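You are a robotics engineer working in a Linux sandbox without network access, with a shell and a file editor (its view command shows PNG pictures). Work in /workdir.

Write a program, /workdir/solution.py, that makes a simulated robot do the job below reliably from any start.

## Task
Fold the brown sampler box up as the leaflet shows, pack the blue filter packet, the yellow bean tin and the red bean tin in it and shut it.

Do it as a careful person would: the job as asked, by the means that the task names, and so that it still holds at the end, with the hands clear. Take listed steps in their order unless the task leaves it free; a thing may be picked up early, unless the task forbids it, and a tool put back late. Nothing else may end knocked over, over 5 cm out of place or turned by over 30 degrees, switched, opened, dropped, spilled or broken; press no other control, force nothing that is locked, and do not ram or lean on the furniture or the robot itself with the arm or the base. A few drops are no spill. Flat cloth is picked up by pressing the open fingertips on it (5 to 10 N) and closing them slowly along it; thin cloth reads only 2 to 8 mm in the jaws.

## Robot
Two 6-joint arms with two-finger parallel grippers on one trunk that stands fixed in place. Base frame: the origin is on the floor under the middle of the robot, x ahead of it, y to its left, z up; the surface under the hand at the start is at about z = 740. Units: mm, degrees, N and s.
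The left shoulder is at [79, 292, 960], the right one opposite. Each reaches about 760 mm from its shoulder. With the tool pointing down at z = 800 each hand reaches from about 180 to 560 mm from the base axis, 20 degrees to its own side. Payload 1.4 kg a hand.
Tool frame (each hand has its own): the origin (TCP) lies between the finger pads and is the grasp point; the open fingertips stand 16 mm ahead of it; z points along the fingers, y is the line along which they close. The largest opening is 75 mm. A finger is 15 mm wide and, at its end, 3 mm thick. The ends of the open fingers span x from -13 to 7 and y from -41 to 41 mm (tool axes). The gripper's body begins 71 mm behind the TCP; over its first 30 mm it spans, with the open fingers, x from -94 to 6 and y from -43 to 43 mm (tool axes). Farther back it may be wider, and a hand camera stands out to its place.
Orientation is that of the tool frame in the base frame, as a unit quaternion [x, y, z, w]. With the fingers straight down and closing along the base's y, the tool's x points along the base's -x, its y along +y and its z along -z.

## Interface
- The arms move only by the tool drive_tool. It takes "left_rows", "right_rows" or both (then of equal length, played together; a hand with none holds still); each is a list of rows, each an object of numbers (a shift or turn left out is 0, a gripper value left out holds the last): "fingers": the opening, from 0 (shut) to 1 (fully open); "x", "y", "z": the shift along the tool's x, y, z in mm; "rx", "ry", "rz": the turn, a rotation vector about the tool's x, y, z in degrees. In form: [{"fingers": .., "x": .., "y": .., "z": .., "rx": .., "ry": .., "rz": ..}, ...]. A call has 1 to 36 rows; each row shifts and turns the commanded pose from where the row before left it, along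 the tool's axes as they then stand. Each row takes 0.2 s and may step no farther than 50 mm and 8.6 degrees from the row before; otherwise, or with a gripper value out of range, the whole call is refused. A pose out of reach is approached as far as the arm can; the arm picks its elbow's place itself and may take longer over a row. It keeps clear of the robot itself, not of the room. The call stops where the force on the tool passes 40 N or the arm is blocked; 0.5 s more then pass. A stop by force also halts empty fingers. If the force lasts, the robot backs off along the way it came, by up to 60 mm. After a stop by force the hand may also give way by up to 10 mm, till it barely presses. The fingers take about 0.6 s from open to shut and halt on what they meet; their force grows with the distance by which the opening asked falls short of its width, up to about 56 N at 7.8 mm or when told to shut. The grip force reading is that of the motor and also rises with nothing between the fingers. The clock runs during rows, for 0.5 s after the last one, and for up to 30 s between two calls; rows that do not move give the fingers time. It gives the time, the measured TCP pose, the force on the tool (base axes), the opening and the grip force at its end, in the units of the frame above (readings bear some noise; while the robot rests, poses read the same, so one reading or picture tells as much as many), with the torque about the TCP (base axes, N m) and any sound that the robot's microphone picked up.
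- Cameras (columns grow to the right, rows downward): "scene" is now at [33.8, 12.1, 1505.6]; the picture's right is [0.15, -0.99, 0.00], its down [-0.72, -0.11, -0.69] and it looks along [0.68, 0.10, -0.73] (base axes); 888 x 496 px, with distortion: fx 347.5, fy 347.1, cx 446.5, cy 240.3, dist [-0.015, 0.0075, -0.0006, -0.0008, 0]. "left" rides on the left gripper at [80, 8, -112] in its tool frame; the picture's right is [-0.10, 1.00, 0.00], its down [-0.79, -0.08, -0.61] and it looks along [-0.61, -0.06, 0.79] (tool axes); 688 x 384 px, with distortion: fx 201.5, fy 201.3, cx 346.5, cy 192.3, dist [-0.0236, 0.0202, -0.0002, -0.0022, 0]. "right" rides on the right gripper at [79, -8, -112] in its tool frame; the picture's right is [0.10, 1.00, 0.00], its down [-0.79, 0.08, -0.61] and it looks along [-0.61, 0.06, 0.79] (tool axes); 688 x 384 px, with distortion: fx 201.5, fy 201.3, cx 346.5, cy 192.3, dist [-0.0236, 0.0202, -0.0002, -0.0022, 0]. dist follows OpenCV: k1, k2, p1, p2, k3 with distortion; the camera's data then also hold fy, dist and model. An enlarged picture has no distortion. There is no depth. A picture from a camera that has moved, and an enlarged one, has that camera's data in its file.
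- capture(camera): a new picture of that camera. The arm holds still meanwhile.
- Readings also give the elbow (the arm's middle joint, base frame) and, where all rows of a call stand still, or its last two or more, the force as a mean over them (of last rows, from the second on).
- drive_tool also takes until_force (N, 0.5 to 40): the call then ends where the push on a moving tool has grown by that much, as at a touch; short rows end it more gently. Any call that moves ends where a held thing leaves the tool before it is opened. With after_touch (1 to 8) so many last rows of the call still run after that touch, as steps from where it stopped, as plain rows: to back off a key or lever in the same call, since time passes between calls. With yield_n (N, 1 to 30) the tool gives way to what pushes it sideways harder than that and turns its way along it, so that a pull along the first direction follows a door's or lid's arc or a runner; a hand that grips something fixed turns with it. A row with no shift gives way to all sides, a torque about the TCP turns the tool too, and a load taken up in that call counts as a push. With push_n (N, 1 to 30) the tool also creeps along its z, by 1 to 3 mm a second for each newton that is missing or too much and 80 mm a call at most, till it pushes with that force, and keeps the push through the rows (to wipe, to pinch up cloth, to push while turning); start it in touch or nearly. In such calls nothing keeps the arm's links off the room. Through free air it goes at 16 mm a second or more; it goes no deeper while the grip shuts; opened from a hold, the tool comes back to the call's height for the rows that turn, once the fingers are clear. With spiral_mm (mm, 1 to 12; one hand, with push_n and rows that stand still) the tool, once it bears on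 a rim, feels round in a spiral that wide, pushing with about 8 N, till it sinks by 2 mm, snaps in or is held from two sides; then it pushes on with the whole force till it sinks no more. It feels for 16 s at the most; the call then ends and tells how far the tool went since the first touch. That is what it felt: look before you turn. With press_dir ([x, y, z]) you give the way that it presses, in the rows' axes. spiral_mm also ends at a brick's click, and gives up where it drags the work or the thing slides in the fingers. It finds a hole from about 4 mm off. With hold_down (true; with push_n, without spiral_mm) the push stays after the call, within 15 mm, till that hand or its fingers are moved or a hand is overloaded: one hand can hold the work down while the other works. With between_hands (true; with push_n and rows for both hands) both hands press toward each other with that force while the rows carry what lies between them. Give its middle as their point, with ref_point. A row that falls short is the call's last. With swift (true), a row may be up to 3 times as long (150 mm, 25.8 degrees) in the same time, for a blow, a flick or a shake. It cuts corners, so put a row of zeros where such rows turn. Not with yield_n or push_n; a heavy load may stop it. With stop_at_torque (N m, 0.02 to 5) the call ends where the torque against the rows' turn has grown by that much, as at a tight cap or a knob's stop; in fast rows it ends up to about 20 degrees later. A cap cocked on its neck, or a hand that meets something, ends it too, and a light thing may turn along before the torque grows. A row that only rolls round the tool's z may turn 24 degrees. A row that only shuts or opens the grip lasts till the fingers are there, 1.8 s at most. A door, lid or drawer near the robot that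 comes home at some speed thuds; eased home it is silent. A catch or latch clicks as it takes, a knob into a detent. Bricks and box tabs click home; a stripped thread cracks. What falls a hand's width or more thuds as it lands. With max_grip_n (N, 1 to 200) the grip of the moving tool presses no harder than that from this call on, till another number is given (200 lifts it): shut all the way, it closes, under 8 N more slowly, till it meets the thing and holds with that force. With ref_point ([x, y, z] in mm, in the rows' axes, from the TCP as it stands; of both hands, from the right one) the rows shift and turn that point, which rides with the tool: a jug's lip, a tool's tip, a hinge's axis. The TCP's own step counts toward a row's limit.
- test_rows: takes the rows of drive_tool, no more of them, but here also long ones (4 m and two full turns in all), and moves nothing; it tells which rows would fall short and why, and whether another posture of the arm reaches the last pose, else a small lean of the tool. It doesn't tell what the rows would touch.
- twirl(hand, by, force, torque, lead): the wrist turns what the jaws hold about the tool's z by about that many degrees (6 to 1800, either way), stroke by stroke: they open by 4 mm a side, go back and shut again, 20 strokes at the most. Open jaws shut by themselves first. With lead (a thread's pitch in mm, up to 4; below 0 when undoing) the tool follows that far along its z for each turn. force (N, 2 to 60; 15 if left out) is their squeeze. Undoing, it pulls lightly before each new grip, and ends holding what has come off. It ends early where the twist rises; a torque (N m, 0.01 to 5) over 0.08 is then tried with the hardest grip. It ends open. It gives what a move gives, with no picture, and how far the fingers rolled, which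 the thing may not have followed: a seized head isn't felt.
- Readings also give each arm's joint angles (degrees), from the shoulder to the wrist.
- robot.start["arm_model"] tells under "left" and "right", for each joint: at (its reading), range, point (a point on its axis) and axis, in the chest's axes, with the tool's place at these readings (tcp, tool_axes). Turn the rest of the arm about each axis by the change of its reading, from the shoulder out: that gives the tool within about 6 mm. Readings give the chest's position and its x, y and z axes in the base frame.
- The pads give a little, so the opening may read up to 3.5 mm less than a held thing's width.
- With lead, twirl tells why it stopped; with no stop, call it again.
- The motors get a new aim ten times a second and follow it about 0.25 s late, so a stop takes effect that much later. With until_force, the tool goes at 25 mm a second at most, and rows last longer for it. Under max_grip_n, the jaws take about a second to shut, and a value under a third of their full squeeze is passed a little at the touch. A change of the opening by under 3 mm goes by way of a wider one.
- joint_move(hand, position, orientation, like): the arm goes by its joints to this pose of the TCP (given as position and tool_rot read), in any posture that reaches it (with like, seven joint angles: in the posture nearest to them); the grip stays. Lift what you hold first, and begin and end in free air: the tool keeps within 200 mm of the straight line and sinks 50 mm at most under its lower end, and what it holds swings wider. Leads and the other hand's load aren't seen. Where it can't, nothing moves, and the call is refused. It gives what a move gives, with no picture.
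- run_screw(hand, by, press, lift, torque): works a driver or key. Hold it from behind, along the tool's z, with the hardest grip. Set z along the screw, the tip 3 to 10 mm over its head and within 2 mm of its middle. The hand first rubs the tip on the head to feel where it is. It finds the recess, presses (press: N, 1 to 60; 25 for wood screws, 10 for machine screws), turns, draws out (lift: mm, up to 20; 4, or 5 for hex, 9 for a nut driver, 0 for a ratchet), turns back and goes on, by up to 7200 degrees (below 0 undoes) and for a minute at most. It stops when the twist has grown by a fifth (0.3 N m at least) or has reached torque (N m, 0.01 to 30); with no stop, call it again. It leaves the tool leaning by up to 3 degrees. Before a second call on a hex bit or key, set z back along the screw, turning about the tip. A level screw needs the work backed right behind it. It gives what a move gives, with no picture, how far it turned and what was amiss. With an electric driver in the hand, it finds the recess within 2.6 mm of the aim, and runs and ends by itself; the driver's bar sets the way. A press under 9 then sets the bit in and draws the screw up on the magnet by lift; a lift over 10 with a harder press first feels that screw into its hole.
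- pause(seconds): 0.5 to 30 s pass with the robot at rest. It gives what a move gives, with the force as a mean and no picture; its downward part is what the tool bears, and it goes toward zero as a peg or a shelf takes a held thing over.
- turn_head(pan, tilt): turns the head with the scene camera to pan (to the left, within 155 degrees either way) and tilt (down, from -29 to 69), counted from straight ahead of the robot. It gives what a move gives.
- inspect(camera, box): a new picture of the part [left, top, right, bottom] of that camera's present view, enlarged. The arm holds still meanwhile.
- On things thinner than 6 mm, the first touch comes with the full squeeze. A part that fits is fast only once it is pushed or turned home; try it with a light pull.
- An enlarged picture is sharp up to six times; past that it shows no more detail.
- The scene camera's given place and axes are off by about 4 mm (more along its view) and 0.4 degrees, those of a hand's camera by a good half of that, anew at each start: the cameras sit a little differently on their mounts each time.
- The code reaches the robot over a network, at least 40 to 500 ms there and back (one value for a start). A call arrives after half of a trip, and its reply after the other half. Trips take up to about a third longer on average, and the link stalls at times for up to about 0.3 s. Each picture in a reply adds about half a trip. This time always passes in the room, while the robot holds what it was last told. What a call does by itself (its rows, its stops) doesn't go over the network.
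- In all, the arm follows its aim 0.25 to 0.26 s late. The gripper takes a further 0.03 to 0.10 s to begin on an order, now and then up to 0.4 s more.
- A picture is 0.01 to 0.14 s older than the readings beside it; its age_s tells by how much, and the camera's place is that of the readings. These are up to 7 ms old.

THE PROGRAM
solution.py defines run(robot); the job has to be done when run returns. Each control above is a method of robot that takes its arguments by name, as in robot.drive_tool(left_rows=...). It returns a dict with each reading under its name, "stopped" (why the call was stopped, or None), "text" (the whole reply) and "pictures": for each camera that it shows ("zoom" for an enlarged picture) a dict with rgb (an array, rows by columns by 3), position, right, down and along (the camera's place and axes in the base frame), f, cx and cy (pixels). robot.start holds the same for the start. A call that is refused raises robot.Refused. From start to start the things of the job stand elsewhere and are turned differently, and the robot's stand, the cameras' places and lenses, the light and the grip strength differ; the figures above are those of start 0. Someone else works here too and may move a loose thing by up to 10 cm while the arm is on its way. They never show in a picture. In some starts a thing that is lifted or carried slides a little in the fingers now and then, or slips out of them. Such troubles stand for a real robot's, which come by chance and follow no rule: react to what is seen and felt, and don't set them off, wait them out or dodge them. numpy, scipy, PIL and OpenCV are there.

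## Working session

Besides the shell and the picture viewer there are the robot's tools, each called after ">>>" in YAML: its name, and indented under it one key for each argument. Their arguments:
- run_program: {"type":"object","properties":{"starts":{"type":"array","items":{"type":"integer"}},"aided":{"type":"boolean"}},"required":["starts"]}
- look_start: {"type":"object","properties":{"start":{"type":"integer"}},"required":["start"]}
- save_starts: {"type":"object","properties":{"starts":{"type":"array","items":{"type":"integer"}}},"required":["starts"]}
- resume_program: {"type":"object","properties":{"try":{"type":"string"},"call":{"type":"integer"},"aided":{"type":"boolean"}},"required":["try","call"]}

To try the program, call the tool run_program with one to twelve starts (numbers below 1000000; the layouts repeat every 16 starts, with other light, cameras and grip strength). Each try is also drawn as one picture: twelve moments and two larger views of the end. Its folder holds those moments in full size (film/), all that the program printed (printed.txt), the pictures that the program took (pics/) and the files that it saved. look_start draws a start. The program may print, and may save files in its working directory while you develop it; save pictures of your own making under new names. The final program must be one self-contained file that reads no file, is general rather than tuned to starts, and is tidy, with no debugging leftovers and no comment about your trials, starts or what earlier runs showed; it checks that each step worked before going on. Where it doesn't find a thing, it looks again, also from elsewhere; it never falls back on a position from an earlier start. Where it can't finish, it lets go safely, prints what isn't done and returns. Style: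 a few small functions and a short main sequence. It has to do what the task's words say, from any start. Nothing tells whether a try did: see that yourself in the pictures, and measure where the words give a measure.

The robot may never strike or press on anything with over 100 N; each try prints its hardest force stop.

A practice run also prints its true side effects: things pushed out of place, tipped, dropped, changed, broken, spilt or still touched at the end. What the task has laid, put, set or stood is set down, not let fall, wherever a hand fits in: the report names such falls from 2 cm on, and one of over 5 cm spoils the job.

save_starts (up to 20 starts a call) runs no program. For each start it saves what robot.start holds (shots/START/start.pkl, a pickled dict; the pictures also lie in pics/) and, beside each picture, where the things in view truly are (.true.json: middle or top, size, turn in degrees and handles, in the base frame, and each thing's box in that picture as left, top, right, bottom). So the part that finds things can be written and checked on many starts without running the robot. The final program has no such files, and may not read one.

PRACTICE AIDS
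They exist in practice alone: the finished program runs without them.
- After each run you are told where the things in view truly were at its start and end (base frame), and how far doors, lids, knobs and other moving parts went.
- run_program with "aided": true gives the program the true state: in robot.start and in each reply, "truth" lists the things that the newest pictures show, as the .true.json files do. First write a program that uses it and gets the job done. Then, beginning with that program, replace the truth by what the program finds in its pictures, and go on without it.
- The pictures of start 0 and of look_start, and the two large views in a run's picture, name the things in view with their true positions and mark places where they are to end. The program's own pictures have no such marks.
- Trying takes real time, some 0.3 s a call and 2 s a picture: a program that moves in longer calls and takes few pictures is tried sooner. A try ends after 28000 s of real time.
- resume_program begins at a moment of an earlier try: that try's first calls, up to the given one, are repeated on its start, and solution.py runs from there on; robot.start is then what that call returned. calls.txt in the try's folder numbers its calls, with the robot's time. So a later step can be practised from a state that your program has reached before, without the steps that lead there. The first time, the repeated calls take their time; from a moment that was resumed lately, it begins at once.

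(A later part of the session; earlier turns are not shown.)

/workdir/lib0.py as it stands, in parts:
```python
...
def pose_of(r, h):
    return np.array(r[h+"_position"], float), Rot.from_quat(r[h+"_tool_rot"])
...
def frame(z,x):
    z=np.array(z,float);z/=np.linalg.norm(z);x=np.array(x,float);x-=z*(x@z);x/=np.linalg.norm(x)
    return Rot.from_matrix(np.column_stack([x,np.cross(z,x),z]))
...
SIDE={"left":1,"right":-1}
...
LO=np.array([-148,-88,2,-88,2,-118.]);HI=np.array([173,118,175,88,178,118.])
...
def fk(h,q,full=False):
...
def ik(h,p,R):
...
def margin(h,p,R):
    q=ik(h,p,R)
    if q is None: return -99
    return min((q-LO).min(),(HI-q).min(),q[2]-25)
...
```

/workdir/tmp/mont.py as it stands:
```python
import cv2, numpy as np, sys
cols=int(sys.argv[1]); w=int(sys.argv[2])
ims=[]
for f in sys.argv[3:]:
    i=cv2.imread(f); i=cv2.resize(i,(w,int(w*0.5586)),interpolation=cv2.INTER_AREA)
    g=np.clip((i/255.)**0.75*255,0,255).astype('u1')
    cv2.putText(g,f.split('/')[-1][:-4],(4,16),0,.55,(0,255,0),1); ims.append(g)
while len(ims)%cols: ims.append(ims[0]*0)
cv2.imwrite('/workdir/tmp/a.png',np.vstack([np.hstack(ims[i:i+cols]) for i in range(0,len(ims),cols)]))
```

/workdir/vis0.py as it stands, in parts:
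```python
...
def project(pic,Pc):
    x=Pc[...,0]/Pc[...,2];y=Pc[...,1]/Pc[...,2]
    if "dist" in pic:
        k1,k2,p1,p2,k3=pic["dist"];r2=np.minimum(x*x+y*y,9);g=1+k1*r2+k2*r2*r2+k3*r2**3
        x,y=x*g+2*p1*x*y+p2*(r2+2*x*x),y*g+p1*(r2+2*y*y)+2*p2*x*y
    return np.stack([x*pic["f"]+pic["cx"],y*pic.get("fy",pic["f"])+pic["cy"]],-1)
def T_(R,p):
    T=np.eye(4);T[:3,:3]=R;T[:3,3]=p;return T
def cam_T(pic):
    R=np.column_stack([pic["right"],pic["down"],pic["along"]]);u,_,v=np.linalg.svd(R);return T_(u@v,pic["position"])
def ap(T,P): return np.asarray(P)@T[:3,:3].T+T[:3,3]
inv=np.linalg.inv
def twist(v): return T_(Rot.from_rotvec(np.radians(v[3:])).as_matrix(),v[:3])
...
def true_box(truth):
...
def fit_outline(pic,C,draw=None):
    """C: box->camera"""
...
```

View /workdir/tmp/a.png

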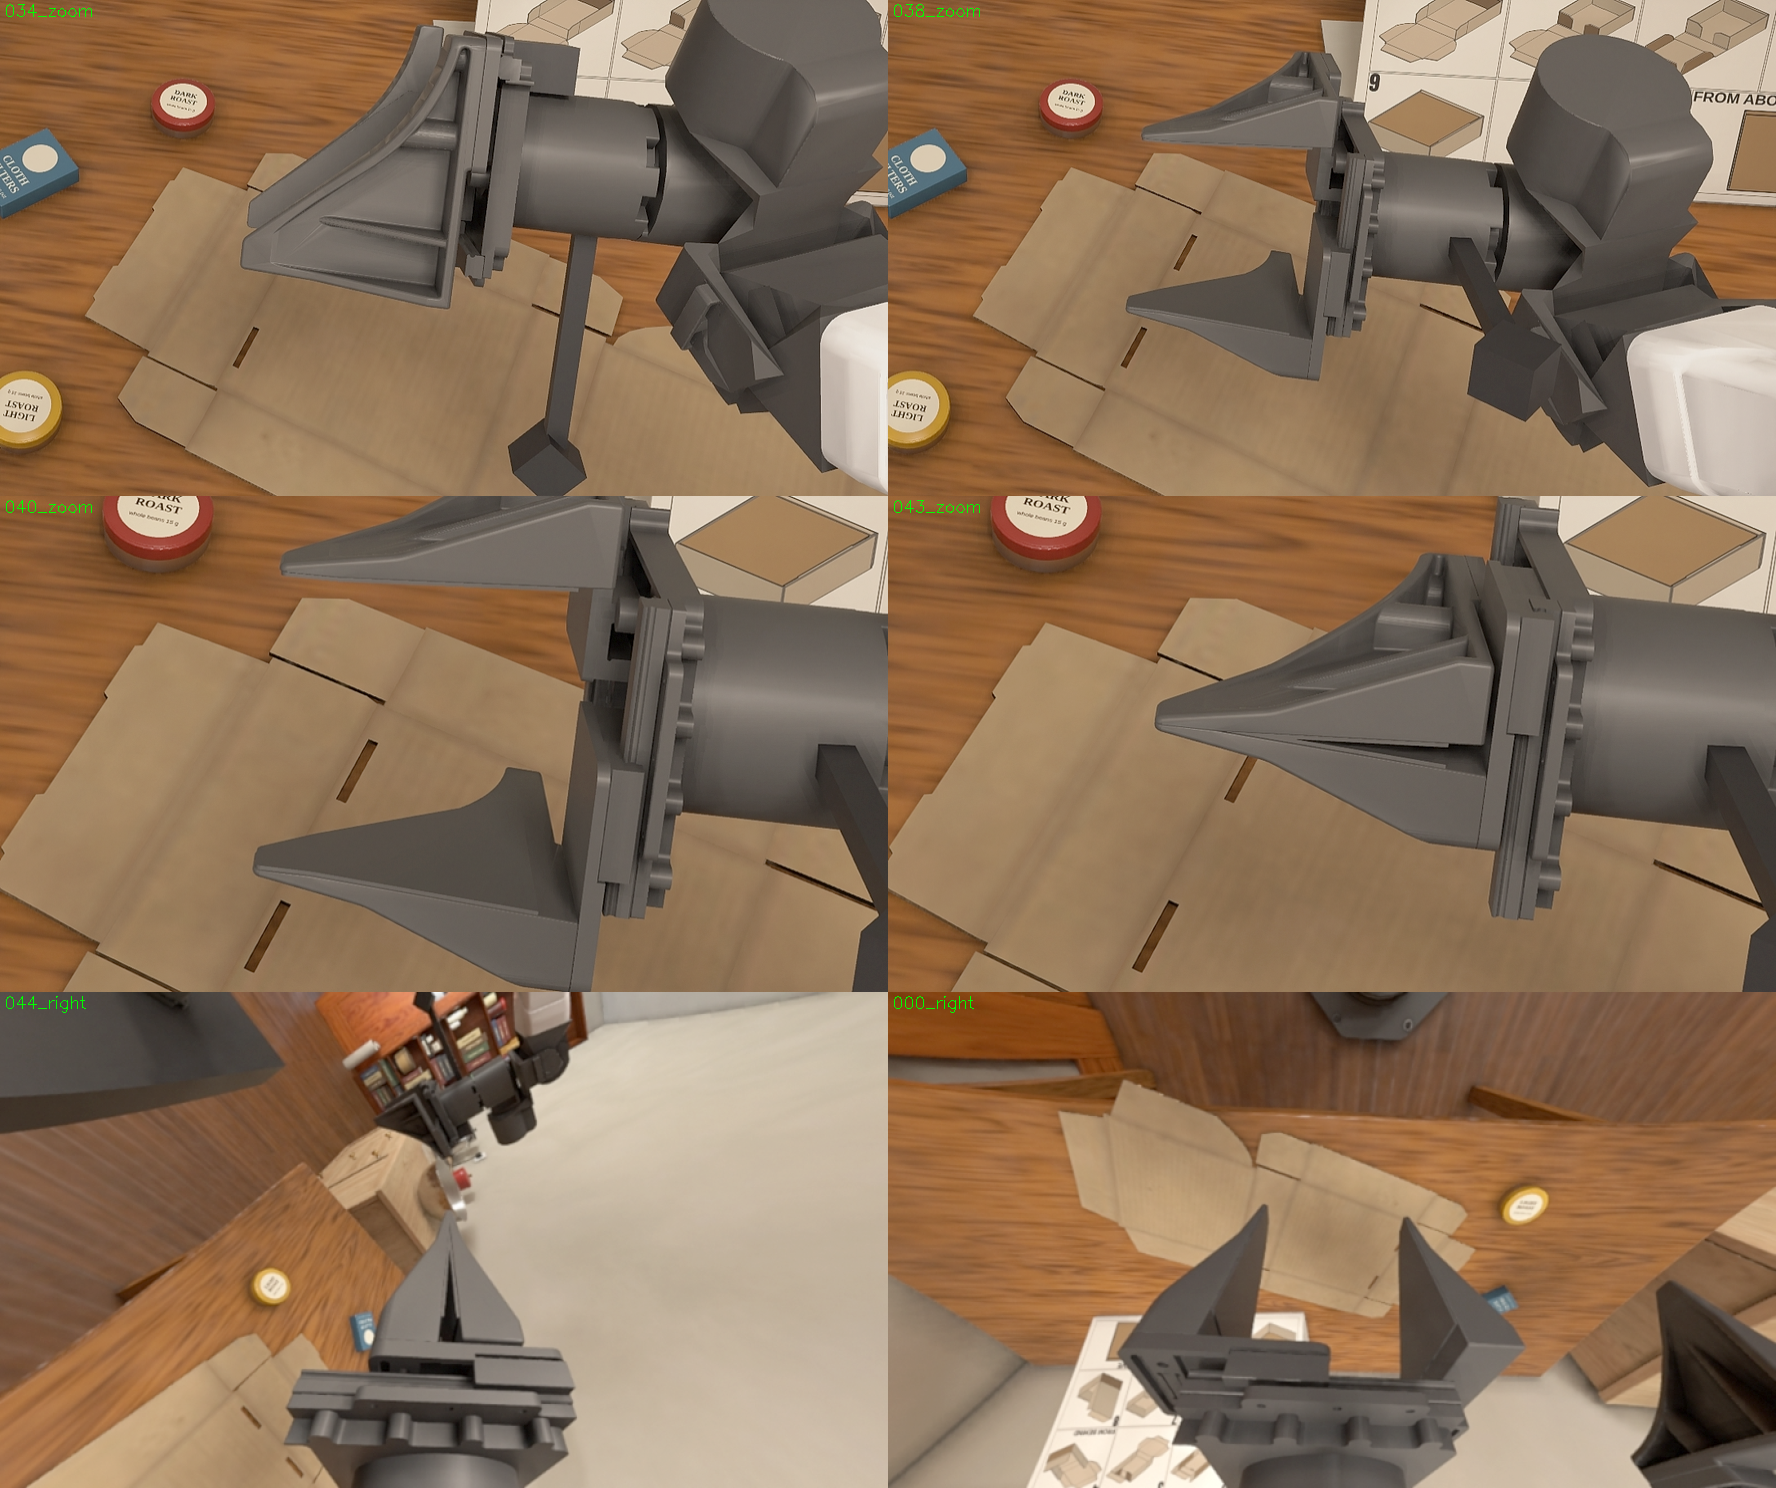

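```bash
cd /workdir; cat > tmp/t2.py <<'EOF'
import sys; sys.path.insert(0,'/workdir')
from vis0 import *
for run in ('005_start0','005_start4'):
    log=pickle.load(open(f'runs/{run}/log.pkl','rb'))
    st=pickle.load(open(f'shots/{run[-1]}/start.pkl','rb'))
    M={h:inv(T_(pose_of(st,h)[1].as_matrix(),pose_of(st,h)[0]))@cam_T(st['pictures'][h]) for h in SIDE}
    B=true_box(sum([r['truth'] for h,r in log],[]));out=[]
    if run[-1]=='0':print(log[1][1].keys())
    for i,(h,r) in enumerate(log):
        pic=r['pictures'][h if h!='scene' else 'zoom'];Tc=cam_T(pic)
        C,n,e,cov=fit_outline(pic,inv(Tc)@B,draw=f'tmp/fit{i}.png' if run[-1]=='0' else None)
        Tt=B@inv(C);D=Tt@inv(Tc)
        T=Tc@inv(M[h]) if h!='scene' else B;p=T[:3,3]
        if i%2==0:print(h,n,round(e,2),'dTCP',ap(D,p)-p,'rot',np.degrees(Rot.from_matrix(D[:3,:3]).as_rotvec()))
        if h!='scene': out.append((h,ik(h,p,T[:3,:3]),T,D,n,e,cov,B))
    pickle.dump(out,open(f'tmp/{run}.pkl','wb'))
EOF
python3 tmp/t2.py | cut -c1-110; python3 tmp/mont.py 3 560 tmp/fit{0,1,2,3,4,5,21,22,23}.png
```

```text
dict_keys(['stopped', 'taken', 'truth', 'pictures'])
scene 311 0.12 dTCP [ 1.2  0.1 -0.6] rot [-0.2 -0.3  0.2]
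right 149 0.09 dTCP [-0.5 -4.  -8.4] rot [ 0.8  1.8 -3.1]
right 142 0.1 dTCP [ 4.9 -4.8 -7.2] rot [ 1.5  0.6 -3.2]
right 237 0.13 dTCP [ 4.1 -6.7 -7.1] rot [ 0.6 -1.2 -3.2]
right 181 0.14 dTCP [ 0.8  0.  -6.7] rot [-0.3  2.8 -3.2]
right 181 0.11 dTCP [-2.2 -0.6 -6.4] rot [-1.   1.8 -3.7]
right 152 0.1 dTCP [ 4.8 -4.9 -5.9] rot [ 0.4 -1.2 -3.3]
right 136 0.08 dTCP [ 2.8 -2.7 -7.9] rot [ 1.2 -1.1 -2.8]
right 122 0.07 dTCP [-0.8 -6.4 -7.8] rot [ 0.2  0.5 -3.7]
right 177 0.15 dTCP [-0.4  0.9 -6.3] rot [-0.1  0.5 -3.6]
right 247 0.13 dTCP [ 2.1 -1.8 -7.8] rot [ 1.1  0.4 -3.3]
left 129 0.12 dTCP [-0.  -3.6  1.2] rot [ 0.  -1.4  2.2]
left 138 0.09 dTCP [-5.2  0.1 -0.5] rot [-0.5 -1.6  2. ]
left 266 0.14 dTCP [-1.2 -3.  -1.3] rot [ 1.2 -0.8  2.1]
left 275 0.15 dTCP [-2.5 -1.8  0. ] rot [ 0.3 -0.7  2.4]
left 153 0.1 dTCP [-2.4  4.4 -0.5] rot [-0.3 -0.4  2.4]
left 208 0.11 dTCP [-2.9  3.3 -2.1] rot [0.8 0.9 2.3]
left 176 0.19 dTCP [-1.6 -2.6 -4. ] rot [1.5 0.6 1.9]
left 212 0.13 dTCP [-2.8 -1.7 -2. ] rot [ 0.3 -1.2  2.5]
left 154 0.09 dTCP [ 0.1 -2.1 -1.6] rot [ 0.3 -1.3  2. ]
left 155 0.07 dTCP [-4.1  3.2 -1.7] rot [ 0.2 -0.2  2.3]
scene 297 0.15 dTCP [ 9.8  0.5 -2.2] rot [ 0.1 -0.7 -0. ]
right 152 0.12 dTCP [ 1.5 10.9 -6.7] rot [ 1.7 -6.9 -1.9]
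right 175 0.1 dTCP [4.  2.9 6. ] rot [ 1.1 -6.4 -2. ]
right 163 0.12 dTCP [ 1.9 -4.2 -4.6] rot [-1.8 -4.7 -2.2]
right 201 0.13 dTCP [4.7 1.8 1.1] rot [-0.  -5.7 -2.7]
right 255 0.17 dTCP [ 1.8  2.2 -9.6] rot [-1.9 -4.8 -1.9]
right 138 0.11 dTCP [-0.8  9.   1.9] rot [ 0.1 -4.2 -2.4]
right 154 0.11 dTCP [ 0.2 10.6  0.8] rot [ 1.4 -6.4 -2.2]
right 147 0.12 dTCP [ 0.4 13.5 -3.8] rot [ 0.6 -5.2 -2.3]
right 158 0.09 dTCP [1.5 6.5 9.2] rot [ 1.8 -6.5 -1.8]
right 147 0.19 dTCP [-1.4 14.9  1.6] rot [ 2.8 -4.8 -2.2]
left 166 0.11 dTCP [ 1.3 -0.4 -6.2] rot [0.6 0.6 3. ]
left 112 0.12 dTCP [ 1.2  3.4 -4.1] rot [-0.8 -0.5  2.6]
left 182 0.11 dTCP [-0.1  1.7 -5.5] rot [1.  0.6 3.2]
left 152 0.09 dTCP [ 3.6  3.1 -4.6] rot [-1.  -0.7  2.3]
left 161 0.14 dTCP [ 1.5  0.6 -4. ] rot [-0.1 -1.5  2.9]
left 178 0.11 dTCP [-1.8  1.2 -6.2] rot [ 0.3 -0.5  2.9]
left 192 0.11 dTCP [ 0.9  0.9 -5. ] rot [ 0.7 -0.3  3.3]
left 217 0.1 dTCP [ 0.5  1.6 -5.7] rot [1.1 0.8 3.2]
left 233 0.11 dTCP [ 1.   0.2 -4.2] rot [-0.2 -1.8  2.4]
left 156 0.1 dTCP [ 1.5  2.7 -4.9] rot [ 0.2 -0.5  3.2]
```

View /workdir/tmp/a.png

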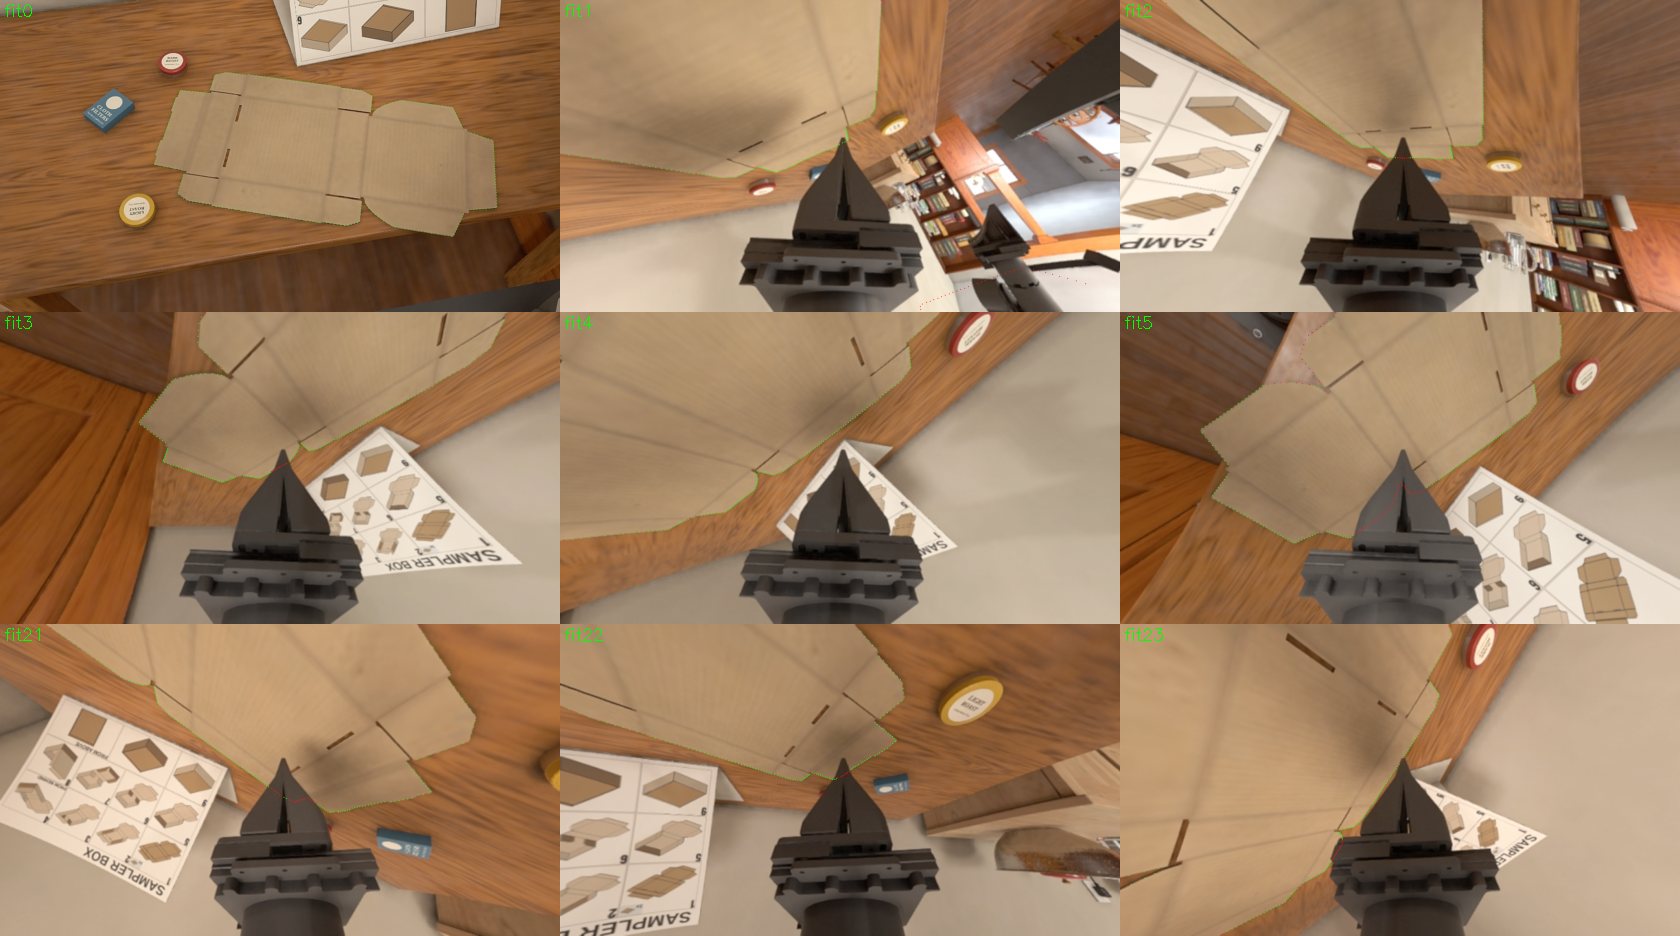

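```bash
cd /workdir; cat > tmp/t3.py <<'EOF'
import sys; sys.path.insert(0,'/workdir')
from vis0 import *
np.set_printoptions(precision=2)
def axes(h,q):
    P,A=fk(h,q,True);s=SIDE[h]
    ax=[np.array([0,0,-s]),A[0][:,1],A[0][:,1],A[0][:,1],s*A[3][:,2],-s*A[4][:,0]]
    return P,A,ax
def grav(h,q):
    P,A,ax=axes(h,q)
    com=[(1.5,(P[1]+P[2])/2,1),(1.0,(P[2]+P[3])/2,2),(.45,P[4],3),(.4,P[4]+A[4]@[30,0,0],4),(.65,P[4]+A[5]@[80,0,-10],5)]
    org=[P[0],P[1],P[2],P[3],P[4],P[4]]
    return np.array([sum(m*9.81*np.cross((c-org[j])/1000,[0,0,-1])@ax[j] for m,c,k in com if k>=j) for j in range(6)])
for run in ('005_start0','005_start4'):
    out=pickle.load(open(f'tmp/{run}.pkl','rb'))
    for h in SIDE:
        d=[o for o in out if o[0]==h]
        Q=np.array([o[1] for o in d]);G=np.array([grav(h,q) for q in Q]);S=np.sign(np.diff(Q,axis=0,prepend=Q[:1]))
        DQ=[]
        for o in d:
            T=o[3]@o[2];DQ.append(ik(h,T[:3,3],T[:3,:3])-o[1])
        DQ=np.array(DQ);print(run,h,'dq mean',DQ.mean(0),'sd',DQ.std(0))
        for name,use in (('off',[0]),('off+mount',[0,1]),('off+mount+g',[0,1,2]),('off+mount+dir',[0,1,3]),('all',[0,1,2,3]),('all+base',[0,1,2,3,4]),('+gain',[0,1,2,5])):
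            def res(x,raw=False):
                X=np.zeros((6,6));X[use]=x.reshape(-1,6);r=[]
                for o,q,g,s in zip(d,Q,G,S):
                    p,R=fk(h,q+X[0]+X[2]*g+X[3]*s+X[5]*(q-Q.mean(0))/57);T=twist(X[4])@T_(R,p)@twist(X[1]);Tt=o[3]@o[2]
                    r.append(np.r_[T[:3,3]-Tt[:3,3],3*np.degrees(Rot.from_matrix(T[:3,:3]@Tt[:3,:3].T).as_rotvec())])
                if raw: return np.array(r)
                return np.r_[np.ravel(r),x*.05]
            f=least_squares(res,np.zeros(6*len(use)),loss='soft_l1');r=res(f.x,True)
            print('  ',name,'rms',np.sqrt((r**2).mean(0)),f.x if name in('all','off+mount') else '')
EOF
python3 tmp/t3.py
```

```text
005_start0 left dq mean [ 0.7  -0.42  1.04 -0.87  1.77  2.65] sd [0.16 0.25 0.44 0.36 0.13 0.21]
   off rms [0.59 1.62 1.13 0.52 0.48 0.48] 
   off+mount rms [0.69 0.72 0.98 0.48 0.42 0.5 ] [ 0.58  0.08  0.73 -1.1   1.72  1.92  0.52 -1.69 -2.83  0.02 -0.01 -0.61]
   off+mount+g rms [0.7  0.63 0.91 0.49 0.33 0.44] 
   off+mount+dir rms [0.64 0.66 0.91 0.41 0.42 0.46] 
   all rms [0.64 0.59 0.88 0.45 0.37 0.39] [ 0.59 -0.25 -0.07 -1.07  1.75  1.93  0.53 -1.72 -2.12 -0.   -0.   -0.6  -0.    0.02  0.16  0.08  0.65  0.13 -0.06  0.01  0.01 -0.03 -0.04 -0.04]
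   all+base rms [0.6  0.67 0.73 0.28 0.34 0.3 ] 
   +gain rms [0.74 0.56 0.91 0.49 0.32 0.41] 
005_start0 right dq mean [-0.46  1.16 -0.24 -0.09  0.26  3.2 ] sd [0.35 0.3  0.52 0.67 0.28 0.4 ]
   off rms [1.52 2.1  1.17 0.7  0.83 0.58] 
   off+mount rms [1.05 1.77 0.92 0.62 0.84 0.54] [-0.4   0.67  0.03  0.11  0.52  2.38 -0.46  1.84  2.7  -0.22  0.2   0.97]
   off+mount+g rms [0.86 1.77 0.46 0.54 0.8  0.47] 
   off+mount+dir rms [1.11 1.43 0.77 0.56 0.84 0.6 ] 
   all rms [0.95 1.43 0.45 0.51 0.77 0.56] [-0.39  1.3  -1.31  0.16  0.58  2.44 -0.13  1.98  3.36 -0.31  0.18  0.91 -0.   -0.07  0.23  0.52  0.49 -3.02 -0.11 -0.02  0.    0.05 -0.01 -0.02]
   all+base rms [0.53 0.84 0.5  0.25 0.42 0.41] 
   +gain rms [1.01 1.26 0.51 0.54 0.8  0.65] 
005_start4 left dq mean [ 0.24  0.75 -0.04 -0.3   1.65  2.95] sd [0.24 0.22 0.38 0.36 0.25 0.28]
   off rms [1.44 1.45 1.02 0.59 0.49 0.51] 
   off+mount rms [0.95 1.12 0.99 0.43 0.47 0.51] [ 0.33  0.52 -0.09  0.13  1.56  1.47 -0.12  0.14  2.33 -0.16 -0.1  -1.58]
   off+mount+g rms [0.98 0.96 0.94 0.35 0.38 0.44] 
   off+mount+dir rms [0.7  0.88 0.89 0.41 0.43 0.47] 
   all rms [0.65 0.82 0.85 0.33 0.43 0.39] [ 0.33  0.44 -0.97  0.15  1.58  1.52 -0.45  0.01  2.6  -0.18 -0.12 -1.53  0.   -0.    0.19  0.    0.88  1.42 -0.12  0.02 -0.03 -0.05  0.01 -0.01]
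   all+base rms [0.56 0.84 0.57 0.26 0.38 0.29] 
   +gain rms [1.01 0.91 0.9  0.37 0.37 0.45] 
005_start4 right dq mean [ 1.59 -3.41  5.21 -7.2   2.02  3.74] sd [0.68 0.62 0.98 0.97 0.44 0.73]
   off rms [2.42 4.33 2.72 0.62 1.62 0.88] 
   off+mount rms [2.79 3.64 2.23 0.62 1.47 0.85] [ 1.22 -3.27  5.7  -7.67  1.6   2.46 -2.68  2.18 -1.57  0.2  -0.12  0.78]
   off+mount+g rms [1.6  3.26 0.93 1.48 1.34 0.72] 
   off+mount+dir rms [2.51 3.25 2.2  0.69 1.49 0.97] 
   all rms [1.57 2.96 1.01 1.51 1.26 0.83] [ 1.48 -6.44  6.52 -6.62  1.58  2.17 -3.47  1.02  2.22  0.32 -0.48  1.38 -0.    0.32 -0.22 -0.3   1.68 10.2   0.12 -0.13 -0.11 -0.09 -0.   -0.05]
   all+base rms [0.51 0.91 0.53 0.3  0.42 0.49] 
   +gain rms [1.15 1.65 0.91 1.24 1.38 1.03] 
```

```bash
cd /workdir; cat > tmp/t4.py <<'EOF'
import sys; sys.path.insert(0,'/workdir')
from vis0 import *
np.set_printoptions(precision=2)
exec(open('tmp/t3.py').read().split("for run in")[0])
blocks={'off':6,'mt':3,'mr':3,'g':1,'g6':6,'dir':6,'bt':3,'br':3,'dir1':1}
for run in ('005_start0','005_start4'):
    out=pickle.load(open(f'tmp/{run}.pkl','rb'))
    for h in SIDE:
        d=[o for o in out if o[0]==h]
        Q=np.array([o[1] for o in d]);G=np.array([grav(h,q) for q in Q]);S=np.sign(np.diff(Q,axis=0,prepend=Q[:1]))
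        print(run,h)
        for use in ('off bt','off mt bt','off mt mr bt','off mt mr bt g', 'off mt mr bt g dir1','off mt mr bt br g dir1','off mt mr bt br g6 dir'):
            use=use.split()
            def un(x):
                X={k:np.zeros(n) for k,n in blocks.items()};i=0
                for k in use: X[k]=x[i:i+blocks[k]];i+=blocks[k]
                return X
            def res(x,raw=False):
                X=un(x);r=[]
                for o,q,g,s in zip(d,Q,G,S):
                    p,R=fk(h,q+X['off']+(X['g']+X['g6'])*g+(X['dir']+X['dir1'])*s);T=twist(np.r_[X['bt'],X['br']])@T_(R,p-[60,300*SIDE[h],960])@twist(np.r_[X['mt'],X['mr']]);Tt=o[3]@o[2]
                    r.append(np.r_[T[:3,3]+[60,300*SIDE[h],960]-Tt[:3,3],3*np.degrees(Rot.from_matrix(T[:3,:3]@Tt[:3,:3].T).as_rotvec())])
                if raw: return np.array(r)
                return np.r_[np.ravel(r),x*.05]
            f=least_squares(res,np.zeros(sum(blocks[k] for k in use)),loss='soft_l1');r=res(f.x,True)
            print('  ',' '.join(use).ljust(24),'rms',np.sqrt((r**2).mean(0)),{k:list(v.round(2).tolist()) for k,v in un(f.x).items() if k in use} if len(use) in(6,) else '')
EOF
python3 tmp/t4.py
```

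```text
005_start0 left
   off bt                   rms [0.51 1.67 1.04 0.52 0.44 0.49] 
   off mt bt                rms [0.69 0.73 0.96 0.5  0.4  0.5 ] 
   off mt mr bt             rms [0.69 0.73 0.97 0.48 0.4  0.51] 
   off mt mr bt g           rms [0.71 0.62 0.93 0.45 0.39 0.5 ] 
   off mt mr bt g dir1      rms [0.67 0.58 0.98 0.45 0.38 0.47] {'off': [0.46, -1.07, 0.44, -0.74, 1.71, 1.87], 'mt': [0.37, -1.71, -3.04], 'mr': [0.04, -0.01, -0.56], 'g': [0.06], 'bt': [-0.05, -1.3, -3.37], 'dir1': [-0.03]}
   off mt mr bt br g dir1   rms [0.6  0.68 0.76 0.36 0.41 0.43] 
   off mt mr bt br g6 dir   rms [0.6  0.67 0.73 0.28 0.34 0.3 ] 
005_start0 right
   off bt                   rms [0.89 1.51 0.62 0.49 0.68 0.39] 
   off mt bt                rms [0.54 1.17 0.47 0.49 0.66 0.39] 
   off mt mr bt             rms [0.55 1.18 0.47 0.46 0.66 0.4 ] 
   off mt mr bt g           rms [0.55 1.06 0.5  0.44 0.57 0.41] 
   off mt mr bt g dir1      rms [0.59 0.95 0.54 0.36 0.53 0.38] {'off': [0.37, -1.74, 0.77, 0.84, 0.47, 2.74], 'mt': [-0.53, 1.85, 2.18], 'mr': [0.0, 0.06, 1.31], 'g': [0.07], 'bt': [8.23, -3.59, -7.01], 'dir1': [-0.06]}
   off mt mr bt br g dir1   rms [0.57 0.96 0.57 0.35 0.52 0.35] 
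   off mt mr bt br g6 dir   rms [0.53 0.85 0.51 0.25 0.42 0.41] 
005_start4 left
   off bt                   rms [1.41 1.4  1.07 0.63 0.5  0.52] 
   off mt bt                rms [0.92 1.12 1.01 0.58 0.49 0.5 ] 
   off mt mr bt             rms [0.91 1.12 0.98 0.45 0.46 0.51] 
   off mt mr bt g           rms [0.98 1.03 0.96 0.4  0.42 0.51] 
   off mt mr bt g dir1      rms [0.81 0.88 1.01 0.43 0.36 0.46] {'off': [0.21, -0.24, -0.62, 0.34, 1.55, 1.5], 'mt': [-0.31, -0.07, 2.36], 'mr': [-0.13, -0.12, -1.45], 'g': [0.06], 'bt': [-0.85, -0.3, -1.22], 'dir1': [-0.06]}
   off mt mr bt br g dir1   rms [0.74 0.96 0.65 0.34 0.42 0.39] 
   off mt mr bt br g6 dir   rms [0.56 0.84 0.56 0.26 0.38 0.3 ] 
005_start4 right
   off bt                   rms [1.24 2.58 1.04 0.43 0.62 0.68] 
   off mt bt                rms [0.67 1.05 0.61 0.43 0.62 0.68] 
   off mt mr bt             rms [0.71 1.06 0.6  0.36 0.56 0.68] 
   off mt mr bt g           rms [0.59 1.03 0.6  0.33 0.48 0.67] 
   off mt mr bt g dir1      rms [0.59 0.98 0.6  0.33 0.44 0.62] {'off': [0.32, -1.31, 0.08, -5.2, 1.71, 1.77], 'mt': [-3.86, 1.5, 1.44], 'mr': [-0.13, 0.08, 0.62], 'g': [0.07], 'bt': [-20.56, 1.83, -4.68], 'dir1': [-0.05]}
   off mt mr bt br g dir1   rms [0.57 0.97 0.58 0.29 0.45 0.61] 
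   off mt mr bt br g6 dir   rms [0.51 0.91 0.53 0.3  0.42 0.49] 
```

```bash
cd /workdir; cat > core0.py <<'EOF'
from vis0 import *
import time
def axes(h,q):
    P,A=fk(h,q,True);s=SIDE[h]
    return P,A,[np.array([0,0,-s]),A[0][:,1],A[0][:,1],A[0][:,1],s*A[3][:,2],-s*A[4][:,0]]
def grav(h,q):
    P,A,ax=axes(h,q)
    com=[(1.5,(P[1]+P[2])/2,1),(1.0,(P[2]+P[3])/2,2),(.45,P[4],3),(.4,P[4]+A[4]@[30,0,0],4),(.65,P[4]+A[5]@[80,0,-10],5)]
    org=[P[0],P[1],P[2],P[3],P[4],P[4]]
    return np.array([sum(m*9.81*np.cross((c-org[j])/1000,[0,0,-1])@ax[j] for m,c,k in com if k>=j) for j in range(6)])
def Tr(r,h): return T_(Rot.from_quat(r[h+"_tool_rot"]).as_matrix(),r[h+"_position"])
SIG=np.r_[1,1.5,1.5,3,2,2, 15,15,15, 2.3,2.3,2.3,.25,.25,.25]
def true_pose(h,x,q,g=None):
    p,R=fk(h,q+x[:6]+.065*(grav(h,q) if g is None else g));return T_(R,p+x[6:9])
def read_pose(h,x,T):
    q=ik(h,T[:3,3]-x[6:9],T[:3,:3])
    if q is None: raise ValueError("out of reach %s %s"%(h,T[:3,3]))
    q=q-x[:6]-.065*grav(h,q)
    if (q<LO).any() or (q>HI).any(): print("LIMIT",h,q)
    p,R=fk(h,q);return T_(R,p)
def fit_arm(h,views,x0=np.zeros(15)):
    G=[grav(h,q) for q,_ in views]
    def res(x):
        r=[]
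        for (q,Tt),g in zip(views,G):
            T=true_pose(h,x,q,g)@twist(x[9:])
            r.append(np.r_[T[:3,3]-Tt[:3,3],5*np.degrees(Rot.from_matrix(T[:3,:3]@Tt[:3,:3].T).as_rotvec())]/.8)
        return np.r_[np.ravel(r),x/SIG]
    f=least_squares(res,x0,loss='soft_l1',f_scale=2)
    return f.x,np.sqrt((res(f.x)[:-15].reshape(-1,6)**2).mean(0))*.8
def interp(A,B,n):
    rv=Rot.from_matrix(A[:3,:3].T@B[:3,:3]).as_rotvec()
    return [T_(A[:3,:3]@Rot.from_rotvec(rv*t).as_matrix(),A[:3,3]*(1-t)+B[:3,3]*t) for t in np.arange(1,n+1)/n]
def dist(A,B): return np.linalg.norm(A[:3,3]-B[:3,3]),np.degrees(Rot.from_matrix(A[:3,:3].T@B[:3,:3]).magnitude())
def tool(tip,z,x,at=(0,0,16)):
    R=frame(z,x).as_matrix();return T_(R,np.asarray(tip,float)-R@at)
class Bot:
    def __init__(s,robot,state=None):
        s.robot=robot;s.n=0;s.f=open("log.txt","w");s.states={}
        if state: s.__dict__.update(state);s.r=robot.start if "left_position" in robot.start else state["r"];return
        r=s.r=robot.start
        s.cmd={h:Tr(r,h) for h in SIDE};s.x={h:np.zeros(15) for h in SIDE}
        s.mount={h:inv(Tr(r,h))@cam_T(r["pictures"][h]) for h in SIDE};s.B=None
    def log(s,*a): print(s.n,*a,file=s.f,flush=True)
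    def call(s,name,**kw):
        r=getattr(s.robot,name)(**kw);s.n+=1
        if "left_position" in r: s.r={k:v for k,v in r.items() if k!="pictures"}
        s.last=r;return r
    def mark(s,name):
        s.states[name]=pickle.loads(pickle.dumps({k:v for k,v in s.__dict__.items() if k not in("robot","f","states","last")}))
        pickle.dump(s.states,open("states.pkl","wb"));s.log("MARK",name)
    def now(s,h): return true_pose(h,s.x[h],ik(h,Tr(s.r,h)[:3,3],Tr(s.r,h)[:3,:3]))
    def aim(s,h): return true_pose(h,s.x[h],ik(h,s.cmd[h][:3,3],s.cmd[h][:3,:3]))
    def move(s,step=30,turn=8,fingers={},tag="",**kw):
        rows={}
        for h in SIDE:
            way=kw.pop(h,None)
            if way is None and h not in fingers: continue
            if way is None: way=[s.aim(h)]
            if isinstance(way,np.ndarray): way=[way]
            A=s.aim(h);rr=[]
            for Bp in way:
                d,a=dist(A,Bp)
                for T in interp(A,Bp,int(max(1,np.ceil(d/step),np.ceil(a/turn)))):
                    C=read_pose(h,s.x[h],T);D=inv(s.cmd[h])@C;s.cmd[h]=C
                    rr.append(dict(zip(("x","y","z","rx","ry","rz"),map(float,np.r_[D[:3,3],np.degrees(Rot.from_matrix(D[:3,:3]).as_rotvec())]))))
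                A=Bp
            if h in fingers: rr[0]["fingers"]=fingers[h]
            rows[h]=rr
        n=max(map(len,rows.values()))
        for h in rows: rows[h]+=[{}]*(n-len(rows[h]))
        for i in range(0,n,36):
            r=s.call("drive_tool",**{h+"_rows":v[i:i+36] for h,v in rows.items()},**kw)
            for h in rows:
                T=s.now(h);Bi=inv(s.B) if s.B is not None else np.eye(4)
                s.log(tag,h,"tip",ap(Bi@T,[0,0,16]),"err",Bi[:3,:3]@(T[:3,3]-s.aim(h)[:3,3]),"F",Bi[:3,:3]@r[h+"_ft_force"],"w",r[h+"_grip_width"],r["stopped"] or "",[l for l in r["text"].split("\n") if "sound" in l or "heard" in l] or "")
            if r["stopped"]:
                for h in rows: s.cmd[h]=Tr(r,h)
                break
        return r
    def look(s,P=(0,0,20),w=420,tag=""):
        pic=s.scene;c=project(pic,ap(inv(cam_T(pic))@s.B,P));d=np.linalg.norm(ap(s.B,P)-pic["position"]);w=w/d*pic["f"]
        r=s.call("inspect",camera="scene",box=[int(c[0]-w/2),int(c[1]-w*.28),int(c[0]+w/2),int(c[1]+w*.28)])
        s.tell(r,tag);return r["pictures"]["zoom"]
    def tell(s,r,tag=""):
        if "truth" in r:
            ang={"".join(w[0] for w in t["name"][18:].split())+("f" if "flap" in t["name"] else ""):t["now"] for t in r["truth"] if "now" in t}
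            b=[t for t in r["truth"] if t["name"]=="brown sampler box"]
            s.log("   SEE",tag," ".join("%s=%.0f"%kv for kv in sorted(ang.items())),(ap(inv(s.B),b[0]["centre"]),round((b[0]["yaw"]-np.degrees(np.arctan2(s.B[1,0],s.B[0,0])))%360-180,1),b[0]["tilt"]) if b else "")
def park(h): return tool([250,480*SIDE[h],990],[0,0,-1],[-1,0,0])
def calibrate(b,h,n=10):
    rng=np.random.default_rng(1);views=[];c=b.B[:3,3];D=frame([0,0,-1],[-1,0,0])
    while len(views)<n:
        p=c+[rng.uniform(-130,30),rng.uniform(-100,100)+(60 if h=="left" else -40),rng.uniform(70,170)]
        W=p-[60,300*SIDE[h],0];phi=np.arctan2(W[1],W[0])
        R=Rot.from_euler('z',phi)*Rot.from_euler('xy',[rng.uniform(-35,35),rng.uniform(-40,10)],degrees=True)*D*Rot.from_euler('z',rng.uniform(-80,80),degrees=True)
        T=T_(R.as_matrix(),p)
        if margin(h,p,T[:3,:3])<10 or ap(T,[-44,0,-166])[0]>c[0]+40 or dist(T,b.cmd[h])[1]>110: continue
        b.move(**{h:T},step=40)
        pic=b.call("capture",camera=h)["pictures"][h];Tt=cam_T(pic)@inv(b.mount[h]);q=ik(h,Tt[:3,3],Tt[:3,:3])
        C,k,e,cov=fit_outline(pic,inv(true_pose(h,b.x[h],q)@twist(b.x[h][9:])@b.mount[h])@b.B)
        if k<80: continue
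        views.append((q,b.B@inv(C)@inv(b.mount[h])));b.x[h],rms=fit_arm(h,views,b.x[h])
    b.log("cal",h,b.x[h],rms);b.views=getattr(b,"views",{});b.views[h]=views
EOF
cat > build.py <<'EOF'
import sys,re,pickle,base64,zlib
# usage: build.py exp.py [run mark]
src=""
for f in ("lib0.py","vis0.py","core0.py",sys.argv[1]):
    src+=re.sub(r"^from (lib0|vis0|core0) import \*\n","",open(f).read(),flags=re.M)+"\n"
st=None
if len(sys.argv)>2:
    st=pickle.load(open(f"runs/{sys.argv[2]}/states.pkl","rb"))[sys.argv[3]];print("resume",sys.argv[2],"call",st["n"])
src+="import base64,zlib\nSTATE=pickle.loads(zlib.decompress(base64.b64decode(%r)))\n"%base64.b64encode(zlib.compress(pickle.dumps(st)))
open("solution.py","w").write(src)
EOF
cat > e1.py <<'EOF'
def run(robot):
    b=Bot(robot)
    b.move(left=park("left"),right=park("right"),step=40)
    tr=robot.start["truth"];c=true_box(tr)[:3,3]
    b.call("turn_head",pan=float(np.degrees(np.arctan2(c[1]-30,c[0]))),tilt=62.)
    r=b.call("capture",camera="scene");b.scene={k:v for k,v in r["pictures"]["scene"].items() if k!="rgb"}
    b.B=true_box(tr+r["truth"])
    for h in SIDE:
        b.call("inspect",camera=h,box=[260,130,430,225])
    b.move(fingers={"left":0,"right":0})
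    for h in SIDE:
        calibrate(b,h);b.move(**{h:park(h)},step=40)
    b.mark("cal")
EOF
python3 build.py e1.py
```

```text
(no output)
```

>>> run_program:
  starts: [6]
  aided: true

```text
start 6: the program ran to its end; ended at 77 s after 48 calls; force stops 0; side effects: none; picture: runs/006_start6/film.png
truly, at the start (base frame, mm): brown sampler box middle [429.0, -128.0, 741.0], turned 177.0 degrees; blue filter packet middle [647.0, -15.0, 749.0], turned -3.0 degrees; brown sampler box inside top [429.0, -130.0, 743.0], turned 177.0 degrees; yellow bean tin middle [262.0, 92.0, 750.0], turned 103.0 degrees; red bean tin middle [657.0, 79.0, 750.0], turned -140.0 degrees; brown sampler box right side middle [316.0, -122.0, 741.0], turned to 0.0 degrees (shut 90.0, open 0.0); brown sampler box right back ear middle [310.0, -239.0, 741.0], turned to 0.0 degrees (shut 90.0, open 0.0); brown sampler box back wall middle [423.0, -246.0, 741.0], turned to -0.0 degrees (shut 90.0, open 0.0); brown sampler box right front ear middle [323.0, -5.0, 741.0], turned to -0.0 degrees (shut 90.0, open 0.0); brown sampler box front wall middle [436.0, -10.0, 741.0], turned to -0.0 degrees (shut 90.0, open 0.0); brown sampler box left side middle [542.0, -135.0, 741.0], turned to 0.0 degrees (shut 90.0, open 0.0); brown sampler box left back ear middle [535.0, -252.0, 741.0], turned to 0.0 degrees (shut 90.0, open 0.0); brown sampler box right lid wing middle [313.0, -357.0, 741.0], turned to 0.0 degrees (shut 90.0, open 0.0); brown sampler box inner wall middle [439.0, 49.0, 741.0], turned to -0.0 degrees (shut 90.0, open 0.0); brown sampler box wall top middle [438.0, 20.0, 741.0], turned to -0.0 degrees (shut 90.0, open 0.0); brown sampler box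 lid middle [416.0, -359.0, 741.0], turned to 0.0 degrees (shut 90.0, open 0.0)
truly, at the end (base frame, mm): brown sampler box middle [429.0, -128.0, 741.0], turned 177.0 degrees; blue filter packet middle [647.0, -15.0, 749.0], turned -3.0 degrees; brown sampler box inside top [429.0, -130.0, 743.0], turned 177.0 degrees; yellow bean tin middle [262.0, 92.0, 750.0], turned 103.0 degrees; red bean tin middle [657.0, 79.0, 750.0], turned -140.0 degrees; brown sampler box right lid wing middle [313.0, -357.0, 741.0], turned to 0.0 degrees (shut 90.0, open 0.0); brown sampler box lid flap middle [410.0, -467.0, 741.0], turned to 0.0 degrees (shut 90.0, open 0.0); brown sampler box lid middle [416.0, -359.0, 741.0], turned to 0.0 degrees (shut 90.0, open 0.0); brown sampler box right back ear middle [310.0, -239.0, 741.0], turned to 0.0 degrees (shut 90.0, open 0.0); brown sampler box left lid wing middle [519.0, -368.0, 741.0], turned to 0.0 degrees (shut 90.0, open 0.0); brown sampler box back wall middle [423.0, -246.0, 741.0], turned to -0.0 degrees (shut 90.0, open 0.0); leaflet middle [653.0, -407.0, 873.0], turned -95.0 degrees
truly, parts that move: brown sampler box right side turns from 90 (shut) to 0 (open) degrees: 0 at the start, 0 to 0 on the way, 0 at the end; brown sampler box right back ear turns from 90 (shut) to 0 (open) degrees: 0 at the start, 0 to 0 on the way, 0 at the end; brown sampler box back wall turns from 90 (shut) to 0 (open) degrees: -0 at the start, -0 to -0 on the way, -0 at the end; brown sampler box right front ear turns from 90 (shut) to 0 (open) degrees: -0 at the start, -0 to -0 on the way, -0 at the end; brown sampler box front wall turns from 90 (shut) to 0 (open) degrees: -0 at the start, -0 to -0 on the way, -0 at the end; brown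 sampler box left side turns from 90 (shut) to 0 (open) degrees: 0 at the start, 0 to 0 on the way, 0 at the end; brown sampler box left back ear turns from 90 (shut) to 0 (open) degrees: 0 at the start, 0 to 0 on the way, 0 at the end; brown sampler box right lid wing turns from 90 (shut) to 0 (open) degrees: 0 at the start, 0 to 0 on the way, 0 at the end
```

```bash
cd /workdir; d=$(ls -d runs/* | tail -1); echo $d; grep -v tip $d/log.txt; tail -2 $d/calls.txt; ls $d/pics | grep zoom
```

```text
runs/006_start6
26 cal left [-0.5 -0.8  0.2 -1.  -0.8  1.5 -2.7  0.8 -4.9  2.7  0.3 -0.2  0.1 -0.  -0. ] [0.3 0.6 1.6 0.7 0.5 1. ]
47 cal right [-0.5 -1.5  1.2 -0.7 -0.7  1.4  3.7  0.2 -3.5 -0.2  0.7 -2.1  0.   0.1  0. ] [0.8 0.5 0.8 1.9 1.5 0.8]
48 MARK cal
47 74.0 s capture
48 77.1 s drive_tool
004_zoom.json
004_zoom.png
005_zoom.json
005_zoom.png
```

```bash
cd /workdir; cat >> core0.py <<'EOF'
def dirv(az,tilt):
    a,t=np.radians([az,tilt]);return np.array([np.cos(a)*np.sin(t),np.sin(a)*np.sin(t),-np.cos(t)])
def hv(az): return dirv(az,90)
def bt(b,tip,z,x,at=(0,0,16)): return b.B@tool(tip,z,x,at)
EOF
cat > e2.py <<'EOF'
def run(robot):
    b=Bot(robot,STATE)
    hold=lambda z:bt(b,[45,50,z],dirv(-45,30),hv(135))
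    b.move(left=hold(60),step=40)
    for z in (8,5,3,1,-1,-3,-5,-7):
        b.move(left=hold(z),step=10,tag="z%d"%z)
    P=lambda x,z,t=30:bt(b,[x,-40,z],dirv(0,t),hv(-90))
    b.move(right=P(-150,60),step=40)
    for z in (6,3,1,-1): b.move(right=P(-150,z),step=10,tag="z%d"%z)
    b.look((-110,-40,10),250)
    for x in (-146,-143,-140,-137): b.move(right=P(x,-1),step=3,tag="x%d"%x)
    b.look((-110,-40,10),250)
    b.mark("edge")
    for x,z in ((-136,4),(-134,10),(-130,18)):
        b.move(right=P(x,z),step=2,tag="up");b.look((-110,-40,10),250)
    for a in (60,90,110,130):
        r=40;t=np.radians(a)
        b.move(right=P(-86.5-r*np.cos(t)-4*np.sin(t),1.5+r*np.sin(t)),step=5,tag="a%d"%a);b.look((-110,-40,10),250)
        b.move(right=P(-86.5-r*np.cos(t-1)-10,1.5+r*np.sin(t-1)+6),step=5,tag="back");b.look((-110,-40,10),250)
EOF
python3 build.py e2.py 006_start6 cal
```

```text
resume 006_start6 call 48
```

>>> resume_program:
  try: "006_start6"
  call: 48
  aided: true

```text
start 6: the program ran to its end; ended at 136 s after 42 calls; force stops 2, the hardest at 46 N; side effects: sampler is still touched; picture: runs/007_start6/film.png
truly, at the start (base frame, mm): brown sampler box middle [429.0, -128.0, 741.0], turned 177.0 degrees; blue filter packet middle [647.0, -15.0, 749.0], turned -3.0 degrees; brown sampler box inside top [429.0, -130.0, 743.0], turned 177.0 degrees; yellow bean tin middle [262.0, 92.0, 750.0], turned 103.0 degrees; red bean tin middle [657.0, 79.0, 750.0], turned -140.0 degrees; brown sampler box right side middle [316.0, -122.0, 741.0], turned to 0.0 degrees (shut 90.0, open 0.0); brown sampler box right back ear middle [310.0, -239.0, 741.0], turned to 0.0 degrees (shut 90.0, open 0.0); brown sampler box back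 wall middle [423.0, -246.0, 741.0], turned to -0.0 degrees (shut 90.0, open 0.0); brown sampler box right front ear middle [323.0, -5.0, 741.0], turned to -0.0 degrees (shut 90.0, open 0.0); brown sampler box front wall middle [436.0, -10.0, 741.0], turned to -0.0 degrees (shut 90.0, open 0.0); brown sampler box left side middle [542.0, -135.0, 741.0], turned to 0.0 degrees (shut 90.0, open 0.0); brown sampler box left back ear middle [535.0, -252.0, 741.0], turned to 0.0 degrees (shut 90.0, open 0.0); brown sampler box right lid wing middle [313.0, -357.0, 741.0], turned to 0.0 degrees (shut 90.0, open 0.0); brown sampler box inner wall middle [439.0, 49.0, 741.0], turned to -0.0 degrees (shut 90.0, open 0.0); brown sampler box wall top middle [438.0, 20.0, 741.0], turned to -0.0 degrees (shut 90.0, open 0.0); brown sampler box lid middle [416.0, -359.0, 741.0], turned to 0.0 degrees (shut 90.0, open 0.0)
truly, at the end (base frame, mm): brown sampler box middle [430.0, -129.0, 741.0], turned 177.0 degrees; blue filter packet middle [647.0, -15.0, 749.0], turned -3.0 degrees; brown sampler box inside top [430.0, -130.0, 743.0], turned 177.0 degrees; yellow bean tin middle [262.0, 92.0, 750.0], turned 103.0 degrees; red bean tin middle [657.0, 79.0, 750.0], turned -140.0 degrees; brown sampler box front wall middle [437.0, -11.0, 741.0], turned to 0.0 degrees (shut 90.0, open 0.0); brown sampler box right side middle [317.0, -122.0, 741.0], turned to 0.0 degrees (shut 90.0, open 0.0); brown sampler box right back ear middle [310.0, -240.0, 742.0], turned to 0.0 degrees (shut 90.0, open 0.0); brown sampler box left side middle [543.0, -135.0, 742.0], turned to 0.0 degrees (shut 90.0, open 0.0); brown sampler box left front ear middle [550.0, -18.0, 742.0], turned to 0.0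 degrees (shut 90.0, open 0.0); brown sampler box wall top middle [439.0, 19.0, 742.0], turned to -0.0 degrees (shut 90.0, open 0.0); brown sampler box inner wall middle [440.0, 48.0, 742.0], turned to -0.0 degrees (shut 90.0, open 0.0); brown sampler box back wall middle [423.0, -247.0, 741.0], turned to 0.0 degrees (shut 90.0, open 0.0); brown sampler box right front ear middle [324.0, -5.0, 741.0], turned to 0.0 degrees (shut 90.0, open 0.0); brown sampler box left back ear middle [536.0, -253.0, 742.0], turned to 0.0 degrees (shut 90.0, open 0.0); brown sampler box right lid wing middle [314.0, -357.0, 742.0], turned to 0.0 degrees (shut 90.0, open 0.0)
truly, parts that move: brown sampler box right side turns from 90 (shut) to 0 (open) degrees: 0 at the start, 0 to 0 on the way, 0 at the end; brown sampler box right back ear turns from 90 (shut) to 0 (open) degrees: 0 at the start, 0 to 0 on the way, 0 at the end; brown sampler box back wall turns from 90 (shut) to 0 (open) degrees: -0 at the start, -0 to -0 on the way, 0 at the end; brown sampler box right front ear turns from 90 (shut) to 0 (open) degrees: -0 at the start, -0 to -0 on the way, 0 at the end; brown sampler box front wall turns from 90 (shut) to 0 (open) degrees: -0 at the start, -0 to -0 on the way, 0 at the end; brown sampler box left side turns from 90 (shut) to 0 (open) degrees: 0 at the start, 0 to 0 on the way, 0 at the end; brown sampler box left back ear turns from 90 (shut) to 0 (open) degrees: 0 at the start, 0 to 0 on the way, 0 at the end; brown sampler box right lid wing turns from 90 (shut) to 0 (open) degrees: 0 at the start, 0 to 0 on the way, 0 at the end
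```

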